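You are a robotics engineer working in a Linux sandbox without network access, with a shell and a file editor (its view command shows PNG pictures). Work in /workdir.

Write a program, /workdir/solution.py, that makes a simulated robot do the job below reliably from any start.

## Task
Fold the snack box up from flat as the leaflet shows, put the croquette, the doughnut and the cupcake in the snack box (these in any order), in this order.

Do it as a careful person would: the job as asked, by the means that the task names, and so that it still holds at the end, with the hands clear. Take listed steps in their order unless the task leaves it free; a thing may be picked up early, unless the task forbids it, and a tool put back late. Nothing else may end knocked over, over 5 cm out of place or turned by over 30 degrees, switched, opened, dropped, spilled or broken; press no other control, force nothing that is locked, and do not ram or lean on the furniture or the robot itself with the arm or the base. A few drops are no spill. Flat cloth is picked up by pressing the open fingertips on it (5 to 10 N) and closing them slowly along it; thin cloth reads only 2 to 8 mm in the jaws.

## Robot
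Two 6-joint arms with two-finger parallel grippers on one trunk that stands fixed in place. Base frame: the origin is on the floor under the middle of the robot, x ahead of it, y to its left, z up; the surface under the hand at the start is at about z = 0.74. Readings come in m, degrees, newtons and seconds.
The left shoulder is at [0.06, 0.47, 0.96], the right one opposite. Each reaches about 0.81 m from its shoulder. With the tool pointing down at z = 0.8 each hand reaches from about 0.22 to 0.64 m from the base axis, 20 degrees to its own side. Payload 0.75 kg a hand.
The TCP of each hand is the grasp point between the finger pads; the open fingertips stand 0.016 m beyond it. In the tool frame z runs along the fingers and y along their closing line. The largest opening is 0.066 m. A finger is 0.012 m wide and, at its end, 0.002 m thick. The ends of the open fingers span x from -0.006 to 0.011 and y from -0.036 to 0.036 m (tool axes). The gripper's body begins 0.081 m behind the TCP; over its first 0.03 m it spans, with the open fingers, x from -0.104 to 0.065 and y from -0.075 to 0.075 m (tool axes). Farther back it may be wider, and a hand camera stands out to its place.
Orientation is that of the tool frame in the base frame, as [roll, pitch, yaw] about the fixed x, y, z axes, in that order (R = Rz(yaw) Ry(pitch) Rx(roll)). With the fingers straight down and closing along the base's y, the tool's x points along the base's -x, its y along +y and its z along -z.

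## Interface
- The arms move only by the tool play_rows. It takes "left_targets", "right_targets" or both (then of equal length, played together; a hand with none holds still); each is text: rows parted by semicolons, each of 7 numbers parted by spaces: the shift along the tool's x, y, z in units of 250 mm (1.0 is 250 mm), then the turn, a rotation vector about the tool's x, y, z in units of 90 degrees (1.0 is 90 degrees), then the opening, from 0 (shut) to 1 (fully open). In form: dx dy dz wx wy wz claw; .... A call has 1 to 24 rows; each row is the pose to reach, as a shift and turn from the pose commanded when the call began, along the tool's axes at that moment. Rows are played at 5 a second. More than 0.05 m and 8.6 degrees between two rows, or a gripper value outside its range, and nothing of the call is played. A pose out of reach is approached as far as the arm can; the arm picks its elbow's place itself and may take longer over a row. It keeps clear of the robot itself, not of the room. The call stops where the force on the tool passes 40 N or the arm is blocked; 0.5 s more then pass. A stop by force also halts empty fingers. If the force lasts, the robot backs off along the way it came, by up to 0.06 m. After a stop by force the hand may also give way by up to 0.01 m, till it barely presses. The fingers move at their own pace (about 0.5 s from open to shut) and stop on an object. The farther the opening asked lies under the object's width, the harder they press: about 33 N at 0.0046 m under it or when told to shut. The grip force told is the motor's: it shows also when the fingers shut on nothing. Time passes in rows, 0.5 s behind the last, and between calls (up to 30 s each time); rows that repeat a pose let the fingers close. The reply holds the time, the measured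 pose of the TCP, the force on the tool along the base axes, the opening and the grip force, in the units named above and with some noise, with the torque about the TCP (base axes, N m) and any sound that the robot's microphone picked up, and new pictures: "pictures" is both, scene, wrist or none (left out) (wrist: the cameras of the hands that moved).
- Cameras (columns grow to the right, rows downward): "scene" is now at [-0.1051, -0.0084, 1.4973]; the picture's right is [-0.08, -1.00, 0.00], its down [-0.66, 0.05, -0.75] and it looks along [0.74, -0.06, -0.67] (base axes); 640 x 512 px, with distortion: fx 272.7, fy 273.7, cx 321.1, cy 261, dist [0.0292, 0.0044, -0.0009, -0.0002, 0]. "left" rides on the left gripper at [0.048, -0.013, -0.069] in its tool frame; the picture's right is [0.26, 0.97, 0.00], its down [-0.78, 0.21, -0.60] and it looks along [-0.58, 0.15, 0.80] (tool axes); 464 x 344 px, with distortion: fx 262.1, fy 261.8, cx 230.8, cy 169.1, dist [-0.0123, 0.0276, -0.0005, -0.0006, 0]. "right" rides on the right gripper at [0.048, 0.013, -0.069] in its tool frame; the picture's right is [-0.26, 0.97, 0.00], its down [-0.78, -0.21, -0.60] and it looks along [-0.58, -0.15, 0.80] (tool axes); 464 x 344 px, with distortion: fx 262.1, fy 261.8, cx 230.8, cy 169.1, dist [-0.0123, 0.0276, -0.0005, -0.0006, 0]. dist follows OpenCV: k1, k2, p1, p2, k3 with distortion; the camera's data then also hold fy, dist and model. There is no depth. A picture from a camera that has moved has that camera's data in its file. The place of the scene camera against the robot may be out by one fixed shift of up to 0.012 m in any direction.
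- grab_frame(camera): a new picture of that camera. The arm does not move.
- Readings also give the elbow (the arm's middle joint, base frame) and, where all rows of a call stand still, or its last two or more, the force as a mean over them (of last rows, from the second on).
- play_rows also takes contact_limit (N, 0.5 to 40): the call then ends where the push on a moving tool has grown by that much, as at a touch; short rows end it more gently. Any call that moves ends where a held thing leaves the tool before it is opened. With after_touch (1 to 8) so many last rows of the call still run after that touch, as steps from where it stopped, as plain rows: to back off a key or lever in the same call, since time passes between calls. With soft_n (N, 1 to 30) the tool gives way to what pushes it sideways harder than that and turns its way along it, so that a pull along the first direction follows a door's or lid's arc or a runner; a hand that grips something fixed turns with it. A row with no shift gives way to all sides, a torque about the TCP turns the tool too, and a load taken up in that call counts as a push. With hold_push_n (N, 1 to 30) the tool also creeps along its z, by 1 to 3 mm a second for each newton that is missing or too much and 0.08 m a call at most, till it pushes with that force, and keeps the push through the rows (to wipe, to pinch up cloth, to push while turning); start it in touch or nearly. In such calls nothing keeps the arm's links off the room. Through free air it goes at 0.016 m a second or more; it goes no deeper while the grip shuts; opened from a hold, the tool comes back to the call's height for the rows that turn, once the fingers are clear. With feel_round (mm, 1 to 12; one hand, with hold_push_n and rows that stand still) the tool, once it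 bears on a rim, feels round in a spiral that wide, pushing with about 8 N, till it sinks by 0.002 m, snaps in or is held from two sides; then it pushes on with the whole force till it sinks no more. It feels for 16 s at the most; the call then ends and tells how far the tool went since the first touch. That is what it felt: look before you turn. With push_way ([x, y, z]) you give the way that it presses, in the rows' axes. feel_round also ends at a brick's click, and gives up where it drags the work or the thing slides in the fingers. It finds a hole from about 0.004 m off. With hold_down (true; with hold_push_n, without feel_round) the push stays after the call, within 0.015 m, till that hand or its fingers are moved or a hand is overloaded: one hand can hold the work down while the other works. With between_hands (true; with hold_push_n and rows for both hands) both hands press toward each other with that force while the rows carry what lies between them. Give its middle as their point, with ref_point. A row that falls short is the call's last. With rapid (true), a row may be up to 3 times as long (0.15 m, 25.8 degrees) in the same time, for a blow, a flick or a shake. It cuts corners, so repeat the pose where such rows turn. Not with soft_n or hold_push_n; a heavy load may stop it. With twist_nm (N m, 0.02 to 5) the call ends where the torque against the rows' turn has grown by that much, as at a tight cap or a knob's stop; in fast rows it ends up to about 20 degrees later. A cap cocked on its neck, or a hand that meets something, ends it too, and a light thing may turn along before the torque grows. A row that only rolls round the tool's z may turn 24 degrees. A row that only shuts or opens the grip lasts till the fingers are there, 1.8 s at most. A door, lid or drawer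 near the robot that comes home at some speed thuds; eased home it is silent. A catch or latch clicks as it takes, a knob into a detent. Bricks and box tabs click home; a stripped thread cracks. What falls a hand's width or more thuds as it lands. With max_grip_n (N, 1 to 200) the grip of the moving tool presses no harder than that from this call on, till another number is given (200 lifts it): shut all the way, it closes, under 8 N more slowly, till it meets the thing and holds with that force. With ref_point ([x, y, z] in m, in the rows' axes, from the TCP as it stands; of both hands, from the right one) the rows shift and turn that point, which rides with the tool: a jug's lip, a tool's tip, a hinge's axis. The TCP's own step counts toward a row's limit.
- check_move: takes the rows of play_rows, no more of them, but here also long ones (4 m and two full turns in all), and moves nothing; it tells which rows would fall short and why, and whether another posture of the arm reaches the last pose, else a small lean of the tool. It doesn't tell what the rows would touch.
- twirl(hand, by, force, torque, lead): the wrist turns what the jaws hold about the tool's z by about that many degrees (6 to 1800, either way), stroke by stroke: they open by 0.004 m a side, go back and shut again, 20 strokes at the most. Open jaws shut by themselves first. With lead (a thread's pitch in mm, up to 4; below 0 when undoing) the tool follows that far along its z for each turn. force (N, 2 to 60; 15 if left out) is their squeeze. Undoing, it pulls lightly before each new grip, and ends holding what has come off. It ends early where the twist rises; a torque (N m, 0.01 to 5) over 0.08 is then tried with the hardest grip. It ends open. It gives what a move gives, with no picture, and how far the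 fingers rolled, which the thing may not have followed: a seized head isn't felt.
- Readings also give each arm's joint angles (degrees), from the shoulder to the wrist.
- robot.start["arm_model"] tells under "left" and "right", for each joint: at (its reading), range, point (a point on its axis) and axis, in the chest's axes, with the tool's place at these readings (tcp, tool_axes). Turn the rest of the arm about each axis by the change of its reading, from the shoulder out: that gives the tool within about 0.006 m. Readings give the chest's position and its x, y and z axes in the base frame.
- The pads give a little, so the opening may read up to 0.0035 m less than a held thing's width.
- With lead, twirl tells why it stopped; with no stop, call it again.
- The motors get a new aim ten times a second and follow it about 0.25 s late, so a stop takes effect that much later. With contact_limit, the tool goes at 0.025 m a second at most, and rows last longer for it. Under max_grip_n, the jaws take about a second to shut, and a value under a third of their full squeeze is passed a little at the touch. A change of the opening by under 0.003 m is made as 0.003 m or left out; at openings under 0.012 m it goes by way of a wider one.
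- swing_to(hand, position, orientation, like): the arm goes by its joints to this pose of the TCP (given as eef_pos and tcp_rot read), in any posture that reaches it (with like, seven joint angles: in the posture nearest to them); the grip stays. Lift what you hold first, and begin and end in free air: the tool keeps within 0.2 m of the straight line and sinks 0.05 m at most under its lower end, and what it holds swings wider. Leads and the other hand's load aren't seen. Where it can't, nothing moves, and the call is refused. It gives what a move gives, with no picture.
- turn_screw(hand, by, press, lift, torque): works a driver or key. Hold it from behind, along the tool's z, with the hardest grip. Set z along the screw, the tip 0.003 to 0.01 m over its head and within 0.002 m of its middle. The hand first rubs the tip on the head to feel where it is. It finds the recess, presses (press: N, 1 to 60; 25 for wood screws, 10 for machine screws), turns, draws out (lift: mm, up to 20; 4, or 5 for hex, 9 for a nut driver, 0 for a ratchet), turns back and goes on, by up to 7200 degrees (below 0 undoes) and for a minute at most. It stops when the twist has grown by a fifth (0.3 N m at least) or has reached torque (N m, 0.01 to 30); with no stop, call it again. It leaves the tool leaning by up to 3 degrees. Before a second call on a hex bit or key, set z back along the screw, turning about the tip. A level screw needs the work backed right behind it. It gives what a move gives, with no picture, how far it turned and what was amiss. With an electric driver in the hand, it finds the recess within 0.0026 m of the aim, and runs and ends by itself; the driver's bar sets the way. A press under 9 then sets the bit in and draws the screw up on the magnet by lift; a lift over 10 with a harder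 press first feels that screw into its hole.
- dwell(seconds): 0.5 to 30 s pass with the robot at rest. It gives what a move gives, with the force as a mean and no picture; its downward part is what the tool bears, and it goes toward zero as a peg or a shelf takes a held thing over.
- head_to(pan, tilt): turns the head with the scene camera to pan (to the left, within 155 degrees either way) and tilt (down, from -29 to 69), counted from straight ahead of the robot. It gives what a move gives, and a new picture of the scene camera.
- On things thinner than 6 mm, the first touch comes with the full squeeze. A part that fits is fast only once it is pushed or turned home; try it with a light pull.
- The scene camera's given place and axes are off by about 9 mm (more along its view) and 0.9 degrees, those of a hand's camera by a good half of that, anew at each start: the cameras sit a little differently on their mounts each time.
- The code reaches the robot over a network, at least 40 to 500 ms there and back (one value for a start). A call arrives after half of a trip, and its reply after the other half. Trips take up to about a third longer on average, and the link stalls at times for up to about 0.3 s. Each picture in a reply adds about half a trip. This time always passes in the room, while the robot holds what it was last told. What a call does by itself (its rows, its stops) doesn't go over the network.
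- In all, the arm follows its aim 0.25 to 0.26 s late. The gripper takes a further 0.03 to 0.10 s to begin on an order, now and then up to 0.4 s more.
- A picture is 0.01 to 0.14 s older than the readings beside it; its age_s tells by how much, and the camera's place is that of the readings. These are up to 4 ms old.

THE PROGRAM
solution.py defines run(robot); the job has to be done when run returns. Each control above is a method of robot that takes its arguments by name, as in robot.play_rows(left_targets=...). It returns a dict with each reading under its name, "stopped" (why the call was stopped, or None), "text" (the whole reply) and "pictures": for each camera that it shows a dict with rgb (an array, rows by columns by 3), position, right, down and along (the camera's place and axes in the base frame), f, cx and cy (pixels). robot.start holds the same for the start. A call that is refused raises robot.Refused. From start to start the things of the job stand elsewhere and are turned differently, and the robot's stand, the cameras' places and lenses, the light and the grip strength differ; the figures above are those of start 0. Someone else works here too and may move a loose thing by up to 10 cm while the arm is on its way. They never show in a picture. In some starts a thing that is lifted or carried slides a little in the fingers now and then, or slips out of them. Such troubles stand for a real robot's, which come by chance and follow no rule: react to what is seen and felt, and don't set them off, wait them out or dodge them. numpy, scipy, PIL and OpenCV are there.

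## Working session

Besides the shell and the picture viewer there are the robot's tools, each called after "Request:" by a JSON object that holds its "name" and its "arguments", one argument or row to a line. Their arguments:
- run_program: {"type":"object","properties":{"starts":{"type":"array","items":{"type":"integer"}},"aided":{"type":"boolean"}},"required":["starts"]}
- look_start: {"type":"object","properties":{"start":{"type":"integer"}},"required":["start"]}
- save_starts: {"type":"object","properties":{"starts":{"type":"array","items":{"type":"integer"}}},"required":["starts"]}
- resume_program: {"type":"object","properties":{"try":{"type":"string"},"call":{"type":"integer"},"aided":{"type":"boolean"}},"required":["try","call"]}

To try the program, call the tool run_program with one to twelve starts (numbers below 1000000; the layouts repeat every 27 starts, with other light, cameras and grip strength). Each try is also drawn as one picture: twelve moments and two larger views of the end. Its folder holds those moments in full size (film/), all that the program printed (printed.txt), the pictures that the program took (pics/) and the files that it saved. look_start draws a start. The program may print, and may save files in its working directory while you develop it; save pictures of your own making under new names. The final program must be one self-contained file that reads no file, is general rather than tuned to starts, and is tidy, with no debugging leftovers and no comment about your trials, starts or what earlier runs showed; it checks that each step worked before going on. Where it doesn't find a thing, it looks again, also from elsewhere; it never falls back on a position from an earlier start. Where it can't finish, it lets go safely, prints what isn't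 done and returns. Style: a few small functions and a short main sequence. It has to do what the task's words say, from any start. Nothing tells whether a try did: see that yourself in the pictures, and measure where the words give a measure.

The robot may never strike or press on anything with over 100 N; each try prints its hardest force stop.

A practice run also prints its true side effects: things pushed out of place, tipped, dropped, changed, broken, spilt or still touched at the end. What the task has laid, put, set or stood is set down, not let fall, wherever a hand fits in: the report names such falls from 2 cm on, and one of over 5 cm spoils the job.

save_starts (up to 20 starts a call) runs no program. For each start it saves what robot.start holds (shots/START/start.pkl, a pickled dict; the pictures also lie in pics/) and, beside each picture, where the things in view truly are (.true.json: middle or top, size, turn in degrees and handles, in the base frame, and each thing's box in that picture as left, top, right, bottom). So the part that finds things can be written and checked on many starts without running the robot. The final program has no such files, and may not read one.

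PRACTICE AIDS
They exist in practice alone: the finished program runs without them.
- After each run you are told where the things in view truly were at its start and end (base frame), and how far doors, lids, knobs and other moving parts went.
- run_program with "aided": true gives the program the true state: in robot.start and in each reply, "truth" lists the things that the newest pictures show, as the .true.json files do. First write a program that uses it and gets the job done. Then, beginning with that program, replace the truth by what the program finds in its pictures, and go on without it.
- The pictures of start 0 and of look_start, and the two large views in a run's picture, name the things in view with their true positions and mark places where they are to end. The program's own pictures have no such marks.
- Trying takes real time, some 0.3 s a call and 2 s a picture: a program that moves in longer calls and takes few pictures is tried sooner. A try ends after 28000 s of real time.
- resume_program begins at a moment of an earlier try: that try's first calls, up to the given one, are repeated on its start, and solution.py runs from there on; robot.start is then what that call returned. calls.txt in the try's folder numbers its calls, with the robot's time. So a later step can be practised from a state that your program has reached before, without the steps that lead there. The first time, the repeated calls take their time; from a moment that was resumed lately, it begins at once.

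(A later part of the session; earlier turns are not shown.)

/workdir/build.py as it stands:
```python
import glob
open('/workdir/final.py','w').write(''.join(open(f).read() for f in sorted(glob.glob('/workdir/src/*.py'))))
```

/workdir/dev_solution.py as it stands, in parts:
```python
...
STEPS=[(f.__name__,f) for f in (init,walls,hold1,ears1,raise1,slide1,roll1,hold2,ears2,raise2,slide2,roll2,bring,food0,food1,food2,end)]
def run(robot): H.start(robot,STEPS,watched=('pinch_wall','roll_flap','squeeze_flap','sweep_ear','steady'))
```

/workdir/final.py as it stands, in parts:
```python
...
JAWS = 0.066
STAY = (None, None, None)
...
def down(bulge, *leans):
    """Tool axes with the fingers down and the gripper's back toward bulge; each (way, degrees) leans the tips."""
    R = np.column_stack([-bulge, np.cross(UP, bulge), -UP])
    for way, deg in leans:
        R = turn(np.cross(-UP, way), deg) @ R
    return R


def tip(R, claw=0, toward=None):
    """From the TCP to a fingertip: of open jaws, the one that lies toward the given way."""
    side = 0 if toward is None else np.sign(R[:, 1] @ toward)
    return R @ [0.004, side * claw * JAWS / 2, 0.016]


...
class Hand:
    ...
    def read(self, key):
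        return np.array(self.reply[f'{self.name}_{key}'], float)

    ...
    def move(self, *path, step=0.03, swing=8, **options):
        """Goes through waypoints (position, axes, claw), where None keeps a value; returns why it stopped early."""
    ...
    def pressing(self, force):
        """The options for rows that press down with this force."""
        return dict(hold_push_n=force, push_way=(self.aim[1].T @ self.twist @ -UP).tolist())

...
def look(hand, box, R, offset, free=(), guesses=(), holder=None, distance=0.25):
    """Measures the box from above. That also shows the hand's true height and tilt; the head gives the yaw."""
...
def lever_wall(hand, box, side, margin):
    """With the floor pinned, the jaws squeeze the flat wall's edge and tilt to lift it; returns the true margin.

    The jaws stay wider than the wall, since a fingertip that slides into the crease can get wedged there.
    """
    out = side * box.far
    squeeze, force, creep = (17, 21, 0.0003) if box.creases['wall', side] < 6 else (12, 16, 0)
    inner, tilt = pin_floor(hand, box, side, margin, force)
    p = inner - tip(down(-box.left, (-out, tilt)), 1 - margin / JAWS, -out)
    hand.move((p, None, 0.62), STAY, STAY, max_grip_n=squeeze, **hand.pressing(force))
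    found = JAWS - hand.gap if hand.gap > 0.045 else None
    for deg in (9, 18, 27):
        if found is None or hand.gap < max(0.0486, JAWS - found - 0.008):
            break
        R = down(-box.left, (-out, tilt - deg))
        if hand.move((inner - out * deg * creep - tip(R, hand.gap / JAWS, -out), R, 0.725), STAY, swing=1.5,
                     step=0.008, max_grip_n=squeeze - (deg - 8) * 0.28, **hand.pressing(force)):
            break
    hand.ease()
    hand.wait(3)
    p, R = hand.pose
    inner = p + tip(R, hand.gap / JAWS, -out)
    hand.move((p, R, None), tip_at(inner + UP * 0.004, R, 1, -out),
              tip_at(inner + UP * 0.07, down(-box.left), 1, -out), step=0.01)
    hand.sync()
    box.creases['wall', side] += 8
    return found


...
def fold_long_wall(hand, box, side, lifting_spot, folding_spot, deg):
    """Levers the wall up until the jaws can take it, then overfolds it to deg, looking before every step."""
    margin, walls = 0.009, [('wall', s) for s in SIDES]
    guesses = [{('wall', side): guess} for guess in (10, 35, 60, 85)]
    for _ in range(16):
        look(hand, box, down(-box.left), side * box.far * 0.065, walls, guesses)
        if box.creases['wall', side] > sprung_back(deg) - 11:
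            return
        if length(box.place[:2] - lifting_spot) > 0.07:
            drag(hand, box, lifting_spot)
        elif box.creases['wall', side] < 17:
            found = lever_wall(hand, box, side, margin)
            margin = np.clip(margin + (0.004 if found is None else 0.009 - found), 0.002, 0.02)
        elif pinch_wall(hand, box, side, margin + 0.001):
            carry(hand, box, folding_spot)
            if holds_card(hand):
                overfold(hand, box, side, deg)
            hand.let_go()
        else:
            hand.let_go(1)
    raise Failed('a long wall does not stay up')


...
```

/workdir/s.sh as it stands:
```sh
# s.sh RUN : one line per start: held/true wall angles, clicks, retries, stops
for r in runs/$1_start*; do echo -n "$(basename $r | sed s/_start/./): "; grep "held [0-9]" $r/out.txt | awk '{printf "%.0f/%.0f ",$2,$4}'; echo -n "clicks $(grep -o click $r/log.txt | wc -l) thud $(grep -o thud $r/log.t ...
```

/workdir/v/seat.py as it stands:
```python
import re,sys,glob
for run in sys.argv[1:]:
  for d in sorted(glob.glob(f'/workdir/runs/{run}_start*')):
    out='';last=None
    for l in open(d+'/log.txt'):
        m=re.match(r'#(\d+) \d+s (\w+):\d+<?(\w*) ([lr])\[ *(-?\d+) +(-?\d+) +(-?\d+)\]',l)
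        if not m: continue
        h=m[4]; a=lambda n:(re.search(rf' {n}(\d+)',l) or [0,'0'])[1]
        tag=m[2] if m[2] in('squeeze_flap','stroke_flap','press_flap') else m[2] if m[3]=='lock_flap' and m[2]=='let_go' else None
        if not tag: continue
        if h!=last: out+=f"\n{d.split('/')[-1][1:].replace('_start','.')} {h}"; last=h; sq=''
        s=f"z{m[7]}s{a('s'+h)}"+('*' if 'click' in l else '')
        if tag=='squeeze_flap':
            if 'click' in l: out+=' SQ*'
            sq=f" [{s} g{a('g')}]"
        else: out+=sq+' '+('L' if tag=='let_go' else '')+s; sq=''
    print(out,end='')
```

```bash
cd /workdir && cp final.py solution.py && ./s.sh 089 && python3 v/seat.py 089
```

```text
089.1026: 88/89 88/89 88/89 clicks 4 thud 0 ears 4 rolls 2 reach 0 
089.1027: 88/89 88/89 89/89 clicks 4 thud 0 ears 4 rolls 2 reach 5  ! #156 254s lever_wall:672<fold_long_wall; ! #187 299s lever_wall:672<fold_long_wall; ! #219 344s lever_wall:672<fold_long_wall; pinch_wall #306 0.0 o14; ! #317 499s scoop_wall:719<pinch_wall; ! #319 501s scoop_wall:719<pinch_wall; ! #320 503s scoop_wall:719<pinch_wall; ! #471 750s squeeze_flap:989<lock_flap; q434:0.70
089.1028: 88/85 88/86 88/85 clicks 4 thud 0 ears 4 rolls 2 reach 0 
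089.1029: 88/87 88/87 88/87 clicks 4 thud 0 ears 4 rolls 2 reach 1  ! #104 184s pin_floor:653<lever_wall; ! #168 277s lever_wall:672<fold_long_wall; ! #198 320s lever_wall:672<fold_long_wall; ! #229 366s lever_wall:672<fold_long_wall;
089.1030: 88/86 88/87 89/87 clicks 4 thud 0 ears 4 rolls 2 reach 0 
089.1031: 88/88 88/89 89/90 clicks 4 thud 0 ears 4 rolls 2 reach 0  pinch_wall #172 0.0 o5;
089.1032: 88/86 88/87 88/86 clicks 4 thud 0 ears 4 rolls 2 reach 0 
089.1033: 88/85 88/86 88/85 clicks 4 thud 0 ears 4 rolls 2 reach 0  pinch_wall #109 0.0 o16;

89.1026 r SQ* [z22s82 g27] Lz89s82 z69s90 z102s90
89.1026 l [z30s70 g17] z28s70 z41s71 z41s71 z29s71 z28s71 z64s79 z63s80* z62s80 z58s94 Lz138s92 z70s92 z102s92
89.1027 r [z19s79 g19] z21s79 z32s80 z33s81* z27s81 Lz93s81 z65s81 z97s81
89.1027 l [z20s74 g19] z21s77 z34s80 z34s81* z22s81 Lz95s81 z68s81 z105s82
89.1028 r [z22s72 g29] z21s77 z38s80 z38s81 z34s81 Lz102s81 z70s90 z101s91
89.1028 l SQ* [z17s82 g31] Lz89s82 z65s90 z107s90
89.1029 r [z20s79 g26] z20s80 z36s80 z36s81 z35s81 Lz102s81 z68s81 z97s81
89.1029 l [z18s75 g34] z18s79 z30s81 z30s82 z28s82 Lz107s81 z66s88 z100s88
89.1030 r [z16s73 g20] z16s77 z31s79 z31s80* z21s82 Lz88s81 z64s86 z89s86
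89.1030 l [z25s72 g18] z25s78 z37s82 z38s82 z25s83 Lz96s82 z68s84 z111s84
89.1031 r SQ* [z19s82 g32] Lz84s82 z67s90 z98s90
89.1031 l SQ* [z25s82 g26] Lz96s82 z68s82 z113s82
89.1032 r [z18s72 g28] z18s70 z34s77 z34s77 z33s77 z33s79 z59s79 z59s81* z59s80 z57s85 Lz122s84 z66s90 z96s90
89.1032 l [z21s71 g26] z21s76 z33s80 z34s81 z32s81 Lz111s80 z66s87 z105s87
89.1033 r SQ* [z25s81* g18] Lz86s81 z68s89 z100s89
89.1033 l [z25s71 g21] z25s70 z36s70 z37s71 z22s82* Lz95s82 z68s85 z111s85
```

```bash
cd /workdir && cat p.sh; ./p.sh 89 1027 128 225 170
```

```text
# p.sh RUN START FROM TO : compact log lines
awk -v a=$3 -v b=$4 '/^#/{n=substr($1,2)+0} n>=a&&n<=b' /workdir/runs/$(printf %03d $1)_start$2/log.txt | sed 's/<raise_wall//; s/eN[lr]-[0-9]*//g; /dwell/s/r\[ 3[0-9 -]*\] F[^]]*] o66 g0//' | cut -c1-${5:-170}
#128 218s lever_wall:679<fold_long_wall l[465 313 79] F[-2 2 0] o66 g0 [368 308 y-1] N85  
#129 219s view:561<look l[444 383 152] F[ 3 -1 0] o66 g0 [368 308 y-1] N85   
#130 220s view:562<look l[444 382 152] F[ 4 -1 0] o66 g0 [368 308 y-1] N85   
>>  look#130 d[2 3] y0 dz2 w[0.2 0.8] q0.97 F-3/0 N72/85
#131 223s touch_down:619<pin_floor l[459 310 89] F[-4 2 0] o66 g0 [368 308 y-1] N85   
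#132 224s settle:523<touch_down l[465 307 37] F[1 0 1] o66 g0 [368 308 y-1] N85  
#133 225s settle:528<touch_down l[458 306 28] F[0 0 1] o66 g0 [368 308 y-1] N85  
#134 226s touch_down:621<pin_floor l[458 306 21] F[0 0 5] o66 g0 [368 308 y-1] N85  touch 
#135 228s pin_floor:643<lever_wall l[459 305 21] F[-8 4 25] o66 g0 [370 307 y-1] N85  
#136 230s pin_floor:647<lever_wall l[459 306 22] F[-1 0 17] o66 g0 [370 307 y-1] N85  
#137 231s pin_floor:647<lever_wall l[459 306 22] F[ 2 4 22] o65 g0 [370 307 y-1] N85  
#138 233s pin_floor:647<lever_wall l[458 306 22] F[ 5 0 20] o65 g0 [370 307 y-1] N85  
#139 234s pin_floor:647<lever_wall l[457 306 23] F[ 7 1 22] o64 g0 [370 307 y-1] N85  
#140 235s pin_floor:647<lever_wall l[457 306 23] F[ 9 1 20] o64 g0 [370 307 y-1] N85  
#141 237s pin_floor:647<lever_wall l[456 307 23] F[11 1 22] o64 g0 [369 307 y0] N85  
#142 238s pin_floor:653<lever_wall l[454 306 23] F[ 7 1 21] o64 g0 [367 307 y0] N85  
#143 239s pin_floor:653<lever_wall l[453 306 22] F[ 6 3 23] o64 g0 [366 306 y0] N85  
#144 240s pin_floor:653<lever_wall l[453 306 22] F[ 5 3 23] o64 g0 [366 306 y0] N85  
#145 241s pin_floor:653<lever_wall l[454 306 22] F[ 6 3 23] o64 g0 [365 306 y0] N85  
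#146 242s pin_floor:653<lever_wall l[454 306 21] F[ 7 3 22] o64 g0 [365 306 y0] N85  
#147 243s pin_floor:653<lever_wall l[454 305 21] F[ 6 3 23] o64 g0 [365 306 y0] N85  
#148 244s pin_floor:653<lever_wall l[454 305 20] F[ 4 2 23] o64 g0 [365 306 y0] N85  
#149 245s pin_floor:653<lever_wall l[454 305 20] F[ 6 2 22] o64 g0 [365 306 y0] N85  
#150 246s pin_floor:653<lever_wall l[453 305 20] F[ 5 2 23] o64 g0 [364 306 y0] N85  
#151 247s pin_floor:653<lever_wall l[453 305 19] F[ 5 2 22] o64 g0 [364 306 y0] N85  
#152 248s pin_floor:653<lever_wall l[453 305 19] F[ 6 2 21] o64 g0 [364 306 y0] N85  
#153 250s pin_floor:653<lever_wall l[452 305 19] F[ 0 2 24] o66 g0 [361 306 y0] N85  
#154 251s lever_wall:666<fold_long_wall l[451 305 19] F[11 -1 22] o57 g15 [365 306 y-1] N85  
#155 253s lever_wall:672<fold_long_wall l[449 306 22] F[11 0 25] o56 g14 [364 306 y0] F11 N85  
#156 254s lever_wall:672<fold_long_wall l[447 306 22] F[-2 0 -1] o59 g0 [359 307 y0] N85  stopped in row 3 (left hand): the force on the tool passed its limit a 
#157 258s lever_wall:676<fold_long_wall l[448 306 23] F[ 0 0 -1] o56 g0 r[ 329 -377 240] F[0 0 1] o66 g0 [359 307 y0] N85  
#158 260s lever_wall:679<fold_long_wall l[448 304 79] F[ 0 0 -2] o66 g0 [359 306 y0] N85   
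#159 262s view:561<look l[419 390 157] F[ 2 -1 -1] o66 g0 [359 306 y0] N85   
#160 263s view:562<look l[418 390 157] F[ 4 -1 -1] o66 g0 [359 306 y0] N85   
>>  look#160 d[3 4] y-0 dz2 w[0.3 0.3] q0.94 F-3/0 N72/85
#161 265s touch_down:619<pin_floor l[452 309 93] F[-3 2 1] o66 g0 [359 306 y0] N85   
#162 266s settle:523<touch_down l[460 305 41] F[1 0 2] o66 g0 [359 306 y0] N85  
#163 267s settle:528<touch_down l[448 305 27] F[1 0 2] o66 g0 [359 306 y0] N85  
#164 268s touch_down:621<pin_floor l[448 305 21] F[0 0 4] o66 g0 [359 306 y0] N85  touch 
#165 270s pin_floor:643<lever_wall l[450 304 21] F[-8 3 26] o66 g0 [361 305 y0] N85  
#166 272s pin_floor:647<lever_wall l[449 304 22] F[ 0 1 20] o66 g0 [361 305 y0] N85  
#167 274s pin_floor:647<lever_wall l[449 304 22] F[ 2 4 22] o66 g0 [361 305 y0] N85  
#168 275s pin_floor:647<lever_wall l[448 305 22] F[ 5 0 21] o65 g0 [361 305 y0] N85  
#169 276s pin_floor:647<lever_wall l[448 305 23] F[ 7 1 20] o64 g0 [361 305 y0] N85  
#170 278s pin_floor:647<lever_wall l[448 305 23] F[ 9 2 22] o64 g0 [361 305 y0] N85  
#171 279s pin_floor:647<lever_wall l[447 305 23] F[10 1 22] o64 g0 [361 305 y0] N85  
#172 280s pin_floor:653<lever_wall l[444 305 23] F[ 8 2 22] o63 g0 [358 305 y0] N85  
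#173 281s pin_floor:653<lever_wall l[443 304 22] F[ 6 3 22] o64 g0 [356 304 y0] N85  
#174 282s pin_floor:653<lever_wall l[443 304 22] F[ 6 2 23] o64 g0 [356 304 y0] N85  
#175 283s pin_floor:653<lever_wall l[443 304 22] F[ 5 3 23] o64 g0 [356 304 y0] N85  
#176 284s pin_floor:653<lever_wall l[443 303 21] F[ 6 3 22] o64 g0 [356 304 y0] N85  
#177 285s pin_floor:653<lever_wall l[443 303 21] F[ 5 3 24] o64 g0 [356 304 y0] N85  
#178 286s pin_floor:653<lever_wall l[444 303 21] F[ 6 2 22] o64 g0 [355 304 y0] N85  
#179 287s pin_floor:653<lever_wall l[444 303 20] F[ 7 3 22] o64 g0 [355 304 y0] N85  
#180 288s pin_floor:653<lever_wall l[444 303 20] F[ 5 2 22] o64 g0 [355 304 y0] N85  
#181 290s pin_floor:653<lever_wall l[444 303 19] F[ 7 2 22] o64 g0 [355 304 y0] N85  
#182 291s pin_floor:653<lever_wall l[444 303 19] F[ 6 2 22] o64 g0 [355 304 y0] N85  
#183 292s pin_floor:653<lever_wall l[443 303 19] F[ 0 3 24] o66 g0 [353 304 y0] N85  
#184 293s lever_wall:666<fold_long_wall l[443 303 19] F[11 0 21] o55 g16 [356 304 y0] N85  
#185 295s lever_wall:672<fold_long_wall l[440 304 21] F[12 1 24] o55 g15 [355 303 y0] F11 N85  
#186 298s lever_wall:672<fold_long_wall l[437 306 24] F[12 2 24] o54 g14 [353 303 y0] F20 N85  
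#187 299s lever_wall:672<fold_long_wall l[431 305 25] F[-2 1 1] o51 g0 [348 302 y0] F5 N85  stopped in row 5 (left hand): the force on the tool passed its limit a 
#188 303s lever_wall:676<fold_long_wall l[432 306 25] F[-1 -1 0] o51 g0 r[ 329 -377 240] F[0 0 0] o66 g0 [348 303 y0] F5 N85  
#189 305s lever_wall:679<fold_long_wall l[442 305 89] F[-3 1 0] o66 g0 [345 303 y0] F5 N85  
#190 307s view:561<look l[410 388 150] F[ 3 -1 0] o66 g0 [345 303 y0] F5 N85   
#191 308s view:562<look l[409 388 150] F[ 2 -1 -2] o66 g0 [345 303 y0] F5 N85   
>>  look#191 d[2 5] y1 dz4 w[0.6 0.1] q0.96 F2/5 N72/85
#192 310s touch_down:619<pin_floor l[434 308 88] F[-3 1 2] o66 g0 [345 303 y0] F5 N85   
#193 312s settle:523<touch_down l[441 304 37] F[1 0 1] o66 g0 [345 303 y0] F5 N85  
#194 312s settle:528<touch_down l[436 306 29] F[1 2 2] o66 g0 [345 303 y0] F5 N85  
#195 313s settle:528<touch_down l[431 305 27] F[ 1 -1 0] o66 g0 [345 303 y0] F5 N85  
#196 314s settle:528<touch_down l[430 305 26] F[ 2 0 -2] o66 g0 [345 303 y0] F5 N85  
#197 316s touch_down:621<pin_floor l[433 303 21] F[ 0 -1 5] o66 g0 [345 303 y0] F5 N85  touch 
#198 318s pin_floor:643<lever_wall l[435 302 21] F[-9 5 26] o66 g0 [346 302 y0] F5 N85  
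#199 319s pin_floor:647<lever_wall l[434 303 22] F[ 0 1 21] o66 g0 [347 302 y0] F5 N85  
#200 321s pin_floor:647<lever_wall l[434 303 22] F[ 3 1 20] o65 g0 [347 302 y0] F5 N85  
#201 322s pin_floor:647<lever_wall l[433 303 22] F[ 5 2 21] o65 g0 [347 302 y0] F5 N85  
#202 323s pin_floor:647<lever_wall l[433 304 23] F[ 6 1 21] o65 g0 [347 302 y0] F5 N85  
#203 325s pin_floor:647<lever_wall l[433 304 23] F[ 8 1 22] o64 g0 [346 302 y0] F5 N85  
#204 326s pin_floor:647<lever_wall l[430 304 23] F[12 1 21] o64 g0 [345 302 y0] F5 N85  
#205 327s pin_floor:653<lever_wall l[426 303 23] F[ 6 2 20] o64 g0 [341 301 y0] F5 N85  
#206 328s pin_floor:653<lever_wall l[426 303 22] F[ 4 4 24] o64 g0 [340 301 y0] F5 N85  
#207 329s pin_floor:653<lever_wall l[426 302 22] F[ 5 4 23] o64 g0 [339 301 y0] F5 N85  
#208 330s pin_floor:653<lever_wall l[426 302 21] F[ 6 5 23] o64 g0 [339 301 y0] F5 N85  
#209 331s pin_floor:653<lever_wall l[426 302 21] F[ 6 2 22] o64 g0 [339 301 y0] F5 N85  
#210 332s pin_floor:653<lever_wall l[426 302 21] F[ 6 4 23] o64 g0 [339 301 y0] F5 N85  
#211 334s pin_floor:653<lever_wall l[426 302 20] F[ 5 3 23] o64 g0 [339 301 y0] F5 N85  
#212 335s pin_floor:653<lever_wall l[426 301 20] F[ 7 4 23] o64 g0 [339 301 y0] F5 N85  
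#213 336s pin_floor:653<lever_wall l[427 301 19] F[ 6 3 22] o64 g0 [339 301 y0] F5 N85  
#214 337s pin_floor:653<lever_wall l[426 301 19] F[ 6 3 22] o64 g0 [338 301 y0] F5 N85  
#215 338s pin_floor:653<lever_wall l[426 301 19] F[ 6 2 23] o64 g0 [338 301 y0] F5 N85  
#216 339s pin_floor:653<lever_wall l[426 301 19] F[ 2 4 24] o66 g0 [337 301 y0] F5 N85  
#217 340s lever_wall:666<fold_long_wall l[427 301 19] F[11 0 21] o54 g17 [339 301 y0] F5 N85  
#218 342s lever_wall:672<fold_long_wall l[424 302 21] F[12 2 24] o54 g15 [338 300 y1] F16 N85  
#219 344s lever_wall:672<fold_long_wall l[420 302 23] F[-2 0 1] o56 g0 [331 300 y1] F6 N85  stopped in row 3 (left hand): the force on the tool passed its limit a 
#220 347s lever_wall:676<fold_long_wall l[420 301 23] F[-2 1 0] o53 g0 r[ 329 -377 240] F[0 0 0] o66 g0 [331 300 y1] F6 N85  
#221 350s lever_wall:679<fold_long_wall l[422 300 83] F[-1 0 -3] o66 g0 [330 300 y1] F6 N85   
#222 351s view:561<look l[394 387 157] F[ 4 -2 0] o66 g0 [330 300 y1] F6 N85   
#223 352s view:562<look l[394 387 156] F[ 2 -2 0] o66 g0 [330 300 y1] F6 N85   
>>  look#223 d[3 5] y0 dz4 w[0.7 0. ] q0.97 F3/6 N72/85
#224 355s touch_down:619<pin_floor l[417 306 94] F[-3 2 0] o66 g0 [330 300 y1] F6 N85   
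#225 356s settle:523<touch_down l[426 302 43] F[1 0 1] o66 g0 [330 300 y1] F6 N85  
```

```bash
cd /workdir && ./p.sh 89 1029 85 235 150 | grep -v "pin_floor:6[0-9]*<lever_wall.* o66 g0" | head -90
```

```text
#85 147s overfold:785<fold_long_wall l[372 309 29] F[-5 5 24] o2 g33 [401 306 y0] N141   
#86 154s overfold:786<fold_long_wall l[373 309 27] F[-1 2 18] o2 g33 r[ 331 -382 239] F[-1 0 -1] o66 g0 [401 306 y0] N146   
#87 156s overfold:787<fold_long_wall l[338 306 46] F[-4 2 27] o2 g33 [401 306 y0] N92   
#88 159s let_go:551<fold_long_wall l[330 311 114] F[-1 0 -2] o26 g0 [401 306 y0] N86   
#89 160s view:561<look l[316 378 153] F[ 3 -1 -1] o66 g0 [401 306 y0] N86   
#90 161s view:562<look l[316 378 153] F[ 2 -2 0] o66 g0 [401 306 y0] N86   
>>  look#90 d[4 3] y0 dz1 w[-0.4 0.3] q0.89 F0/1 N82/86
#91 165s view:561<look l[443 379 157] F[-4 1 0] o66 g0 [401 306 y0] N86   
#92 166s view:562<look l[444 379 157] F[-3 1 0] o66 g0 [401 306 y0] N86   
>>  look#92 d[2 0] y1 dz3 w[-0.4 1.2] q0.98 F-3/1 N75/86
#93 169s touch_down:619<pin_floor l[494 303 91] F[-4 2 0] o66 g0 [401 306 y0] N86   
#94 170s settle:523<touch_down l[500 299 40] F[ 0 -1 1] o66 g0 [401 306 y0] N86  
#95 171s settle:528<touch_down l[494 304 27] F[ 1 -1 2] o66 g0 [401 306 y0] N86  
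#96 172s touch_down:621<pin_floor l[494 303 21] F[ 0 -1 4] o66 g1 [401 306 y0] N85  touch 
#97 174s pin_floor:643<lever_wall l[496 302 21] F[-11 4 24] o66 g1 [404 305 y0] N85  
#100 178s pin_floor:647<lever_wall l[494 303 23] F[ 4 2 19] o65 g0 [404 305 y0] N85  
#101 180s pin_floor:647<lever_wall l[494 303 23] F[ 7 1 22] o64 g0 [404 305 y0] N85  
#102 181s pin_floor:647<lever_wall l[494 303 23] F[10 1 20] o64 g0 [404 305 y0] N85  
#103 182s pin_floor:647<lever_wall l[493 303 23] F[12 1 21] o64 g0 [403 305 y0] N85  
#105 185s pin_floor:653<lever_wall l[472 303 21] F[1 2 9] o65 g0 [391 305 y0] N85  
#106 186s lever_wall:666<fold_long_wall l[464 302 19] F[ 0 0 13] o42 g0 [393 304 y0] N85   
#107 190s lever_wall:676<fold_long_wall l[464 302 19] F[ 1 1 14] o41 g0 r[ 331 -382 239] F[0 0 0] o66 g0 [393 304 y0] N85   
#108 193s lever_wall:679<fold_long_wall l[464 304 83] F[-1 0 -1] o66 g0 [384 305 y0] N85   
#109 194s view:561<look l[446 375 154] F[ 3 -1 -1] o66 g0 [384 305 y0] N85   
#110 195s view:562<look l[445 375 154] F[ 4 -1 0] o66 g0 [384 305 y0] N85   
>>  look#110 d[1 2] y1 dz3 w[-0. 1.3] q0.98 F-4/1 N75/85
#111 198s touch_down:619<pin_floor l[481 305 92] F[-3 1 0] o66 g0 [384 305 y0] N85   
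#112 199s settle:523<touch_down l[488 302 41] F[2 0 1] o66 g0 [384 305 y0] N85  
#113 200s settle:528<touch_down l[480 306 24] F[-1 0 1] o66 g0 [384 305 y0] N85  
#114 201s settle:528<touch_down l[479 304 23] F[1 1 0] o66 g0 [384 305 y0] N85  
#115 202s settle:528<touch_down l[478 304 23] F[ 1 -1 0] o66 g0 [384 305 y0] N85  
#116 203s touch_down:621<pin_floor l[479 303 21] F[0 0 3] o66 g1 [384 305 y0] N85  touch 
#117 205s pin_floor:643<lever_wall l[482 302 21] F[-9 4 24] o66 g1 [386 304 y0] N85  
#120 210s pin_floor:647<lever_wall l[480 302 23] F[ 5 2 21] o65 g0 [386 304 y0] N85  
#121 211s pin_floor:647<lever_wall l[480 302 23] F[ 7 1 20] o64 g0 [386 304 y0] N85  
#122 212s pin_floor:647<lever_wall l[479 302 23] F[ 8 0 21] o64 g0 [386 304 y0] N85  
#123 214s pin_floor:647<lever_wall l[478 302 23] F[10 3 22] o64 g0 [385 304 y0] N85  
#124 215s pin_floor:653<lever_wall l[474 301 23] F[ 5 3 20] o64 g0 [381 303 y0] N85  
#125 216s pin_floor:653<lever_wall l[474 301 22] F[ 5 4 24] o64 g0 [379 303 y0] N85  
#126 217s pin_floor:653<lever_wall l[473 301 22] F[ 5 4 22] o64 g0 [379 303 y0] N85  
#127 218s pin_floor:653<lever_wall l[473 300 21] F[ 5 4 22] o64 g0 [378 303 y0] N85  
#128 220s pin_floor:653<lever_wall l[473 300 20] F[ 6 4 22] o64 g0 [378 303 y0] N85  
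#129 221s pin_floor:653<lever_wall l[474 300 20] F[ 6 4 22] o64 g0 [378 303 y0] N85  
#130 222s pin_floor:653<lever_wall l[474 301 20] F[ 6 4 21] o64 g0 [378 303 y0] N85  
#131 223s pin_floor:653<lever_wall l[474 301 19] F[ 6 3 22] o64 g0 [378 303 y0] N85  
#132 224s pin_floor:653<lever_wall l[474 301 18] F[ 4 4 23] o64 g0 [378 303 y0] N85  
#133 225s pin_floor:653<lever_wall l[474 301 18] F[ 6 5 23] o64 g0 [378 303 y0] N85  
#134 226s pin_floor:653<lever_wall l[474 301 17] F[ 5 3 21] o64 g0 [377 303 y0] N85  
#135 227s pin_floor:653<lever_wall l[474 301 17] F[ 4 4 23] o64 g0 [377 303 y0] N85  
#136 228s pin_floor:653<lever_wall l[473 301 17] F[ 1 4 22] o66 g1 [376 303 y0] N85  
#137 230s lever_wall:666<fold_long_wall l[471 301 16] F[ 8 2 20] o48 g6 [377 303 y-1] N85  
#138 233s lever_wall:676<fold_long_wall l[470 301 16] F[ 8 2 22] o46 g17 r[ 331 -382 239] F[0 0 0] o66 g0 [377 303 y-1] N85  
#139 237s lever_wall:679<fold_long_wall l[465 312 79] F[ 4 -1 -1] o66 g0 [361 306 y-1] N85  
#140 238s view:561<look l[424 375 152] F[ 2 -2 -1] o66 g0 [361 306 y-1] N85   
#141 239s view:562<look l[423 375 153] F[ 4 -1 0] o66 g0 [361 306 y-1] N85   
>>  look#141 d[2 2] y1 dz3 w[-0. 1.1] q0.98 F-4/0 N75/85
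#142 242s touch_down:619<pin_floor l[443 303 88] F[-3 2 0] o66 g0 [361 306 y-1] N85   
#143 243s settle:523<touch_down l[450 300 36] F[ 1 -1 1] o66 g0 [361 306 y-1] N85  
#144 244s settle:528<touch_down l[447 303 25] F[ 1 -1 1] o66 g0 [361 306 y-1] N85  
#145 246s touch_down:621<pin_floor l[446 303 21] F[-1 0 2] o66 g0 [361 306 y-1] N85  touch 
#146 247s pin_floor:643<lever_wall l[447 303 20] F[-10 4 25] o66 g1 [361 306 y-1] N85  
#148 251s pin_floor:647<lever_wall l[446 303 22] F[ 2 2 20] o65 g0 [361 306 y-1] N85  
#149 252s pin_floor:647<lever_wall l[446 303 22] F[ 5 1 20] o65 g0 [361 306 y-1] N85  
#150 253s pin_floor:647<lever_wall l[445 303 23] F[ 7 2 21] o65 g0 [361 306 y-1] N85  
#151 255s pin_floor:647<lever_wall l[444 303 23] F[10 0 20] o64 g0 [361 306 y-1] N85  
#152 256s pin_floor:647<lever_wall l[444 303 23] F[10 2 23] o64 g0 [361 306 y-1] N85  
#153 257s pin_floor:653<lever_wall l[442 303 23] F[ 8 3 22] o64 g0 [358 305 y-1] N85  
#154 258s pin_floor:653<lever_wall l[439 302 22] F[ 6 3 22] o64 g0 [355 305 y-1] N85  
#155 259s pin_floor:653<lever_wall l[439 302 21] F[ 6 3 22] o64 g0 [354 305 y-1] N85  
#156 260s pin_floor:653<lever_wall l[439 302 20] F[ 6 4 22] o64 g0 [354 305 y-1] N85  
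#157 262s pin_floor:653<lever_wall l[439 302 20] F[ 5 4 23] o64 g0 [354 305 y-1] N85  
#158 263s pin_floor:653<lever_wall l[439 302 20] F[ 6 3 21] o64 g0 [354 304 y-1] N85  
#159 264s pin_floor:653<lever_wall l[439 303 19] F[ 6 3 22] o64 g0 [353 304 y-1] N85  
#160 265s pin_floor:653<lever_wall l[439 303 19] F[ 5 4 23] o64 g0 [353 304 y-1] N85  
#161 266s pin_floor:653<lever_wall l[439 303 18] F[ 5 3 23] o64 g0 [353 304 y-1] N85  
#162 267s pin_floor:653<lever_wall l[439 302 17] F[ 4 4 22] o64 g0 [353 304 y-1] N85  
#163 268s pin_floor:653<lever_wall l[439 302 17] F[ 4 2 22] o64 g0 [352 304 y-1] N85  
#164 269s pin_floor:653<lever_wall l[439 303 16] F[ 4 4 22] o65 g0 [352 304 y-1] N85  
#165 271s lever_wall:666<fold_long_wall l[439 302 16] F[ 9 2 24] o60 g16 [353 304 y-1] N85  
#166 273s lever_wall:672<fold_long_wall l[436 301 21] F[10 0 24] o60 g14 [353 304 y-1] F12 N85  
#167 276s lever_wall:672<fold_long_wall l[432 300 25] F[ 9 2 24] o59 g12 [353 304 y-1] F24 N85   
#168 277s lever_wall:672<fold_long_wall l[430 300 27] F[-2 1 0] o58 g0 [349 303 y-1] F6 N84  stopped in row 3 (left hand): the force on the tool passe
#169 280s lever_wall:676<fold_long_wall l[430 300 27] F[-1 0 1] o58 g0 r[ 331 -382 239] F[0 0 0] o66 g0 [349 303 y-1] F6 N84  
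#170 283s lever_wall:679<fold_long_wall l[434 298 84] F[-2 0 -1] o66 g0 [348 303 y-1] F6 N84   
#171 284s view:561<look l[406 378 149] F[ 3 -1 -1] o66 g0 [348 303 y-1] F6 N84   
#172 285s view:562<look l[405 378 149] F[3 0 0] o66 g0 [348 303 y-1] F6 N84   
>>  look#172 d[4 2] y1 dz4 w[0.1 0.6] q0.98 F1/6 N75/84
#173 288s touch_down:619<pin_floor l[440 304 92] F[-3 1 0] o66 g0 [348 303 y-1] F6 N84   
#174 289s settle:523<touch_down l[449 300 39] F[1 0 1] o66 g0 [348 303 y-1] F6 N84  
#175 290s settle:528<touch_down l[441 301 29] F[1 0 1] o66 g0 [348 303 y-1] F6 N84  
```

```bash
cd /workdir && cat > v/loops.py <<'E'
import re,sys,glob
for run in sys.argv[1:]:
  for d in sorted(glob.glob(f'/workdir/runs/{run}_start*')):
    try: L=open(d+'/log.txt').read().split('\n')
    except: continue
    seq='';prev=''
    for l in L:
        if '== walls' in l: break
        m=re.match(r'#(\d+) \d+s (\w+):\d+<?(\w*)',l)
        if not m: continue
        k={'lever_wall':'L','scoop_wall':'S','grab_wall':'G','overfold':'O','drag':'D'}.get(m[2]) or {'grab_wall':'G'}.get(m[3])
        if m[2]=='view': prev=''; continue
        if k and k!=prev: seq+=k; prev=k
        if 'force on the tool' in l: seq+='!'
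    print(d.split('/')[-1],seq)
E
python3 v/loops.py 076 077 079 089
```

```text
076_start0 DLLLSOLLSO
076_start11 DLLSOL!LSO
076_start12 DLLSOL
076_start13 DLLSOLLSO
076_start14 DLLSOL!LLDSO
076_start15 DLLSOLLSO
076_start7 DLLSOL!LLSO
076_start9 DLLSOLLSO
077_start11 DLLSOLLSO
077_start12 DLLLSOLLSO
077_start16 DLLSOLLSO
077_start17 DLLSOLLSO
077_start18 DLLSOL!LSO
077_start19 DLLSOLLSO
077_start20 DLLSOL!LLSO
077_start22 DLLSSOL!LLSO
079_start1002 DLLSOLLSO
079_start1024 DLLSOL!LSO
089_start1026 DLLSOLLSO
089_start1027 DLLSOLL!L!L!LDLSSO
089_start1028 DLLSOLLSO
089_start1029 DLLSO!LLL!L!L!DLSO
089_start1030 DLLLLSOLLSO
089_start1031 DLLSOLLSSO
089_start1032 DLLSOLLSO
089_start1033 DLLLSSOLLSO
```

```bash
cd /workdir && cp -r src src_089 && cp final.py final_089.py && python3 - <<'E'
p='src/d_walls.py'; s=open(p).read()
old="""        R = down(-box.left, (-out, tilt - deg))
        if hand.move((inner - out * deg * creep - tip(R, hand.gap / JAWS, -out), R, 0.725), STAY, swing=1.5,
                     step=0.008, max_grip_n=squeeze - (deg - 8) * 0.28, **hand.pressing(force)):
"""
new="""        R, less = down(-box.left, (-out, tilt - deg)), (deg - 8) * 0.28
        if hand.move((inner - out * deg * creep - tip(R, hand.gap / JAWS, -out), R, 0.725), STAY, swing=1.5,
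                     step=0.008, max_grip_n=squeeze - less, **hand.pressing(max(16, force - 1.2 * less))):
"""
assert old in s
s=s.replace(old,new).replace("for _ in range(16):\n        look(hand, box, down(-box.left), side","for _ in range(20):\n        look(hand, box, down(-box.left), side")
open(p,'w').write(s)
E
python3 build.py && sed "s/watched=(/until='walls',watched=(/" dev_solution.py > solution.py && tail -1 solution.py; grep -h "passed its limit" runs/089_start1027/log.txt | cut -c1-260
```

```text
def run(robot): H.start(robot,STEPS,until='walls',watched=('pinch_wall','roll_flap','squeeze_flap','sweep_ear','steady'))
#156 254s lever_wall:672<fold_long_wall l[447 306 22] F[-2 0 -1] o59 g0 [359 307 y0] N85 eNr-9 stopped in row 3 (left hand): the force on the tool passed its limit a 
#187 299s lever_wall:672<fold_long_wall l[431 305 25] F[-2 1 1] o51 g0 [348 302 y0] F5 N85 eNr-9 stopped in row 5 (left hand): the force on the tool passed its limit a 
#219 344s lever_wall:672<fold_long_wall l[420 302 23] F[-2 0 1] o56 g0 [331 300 y1] F6 N85 eNr-9 stopped in row 3 (left hand): the force on the tool passed its limit a 
```

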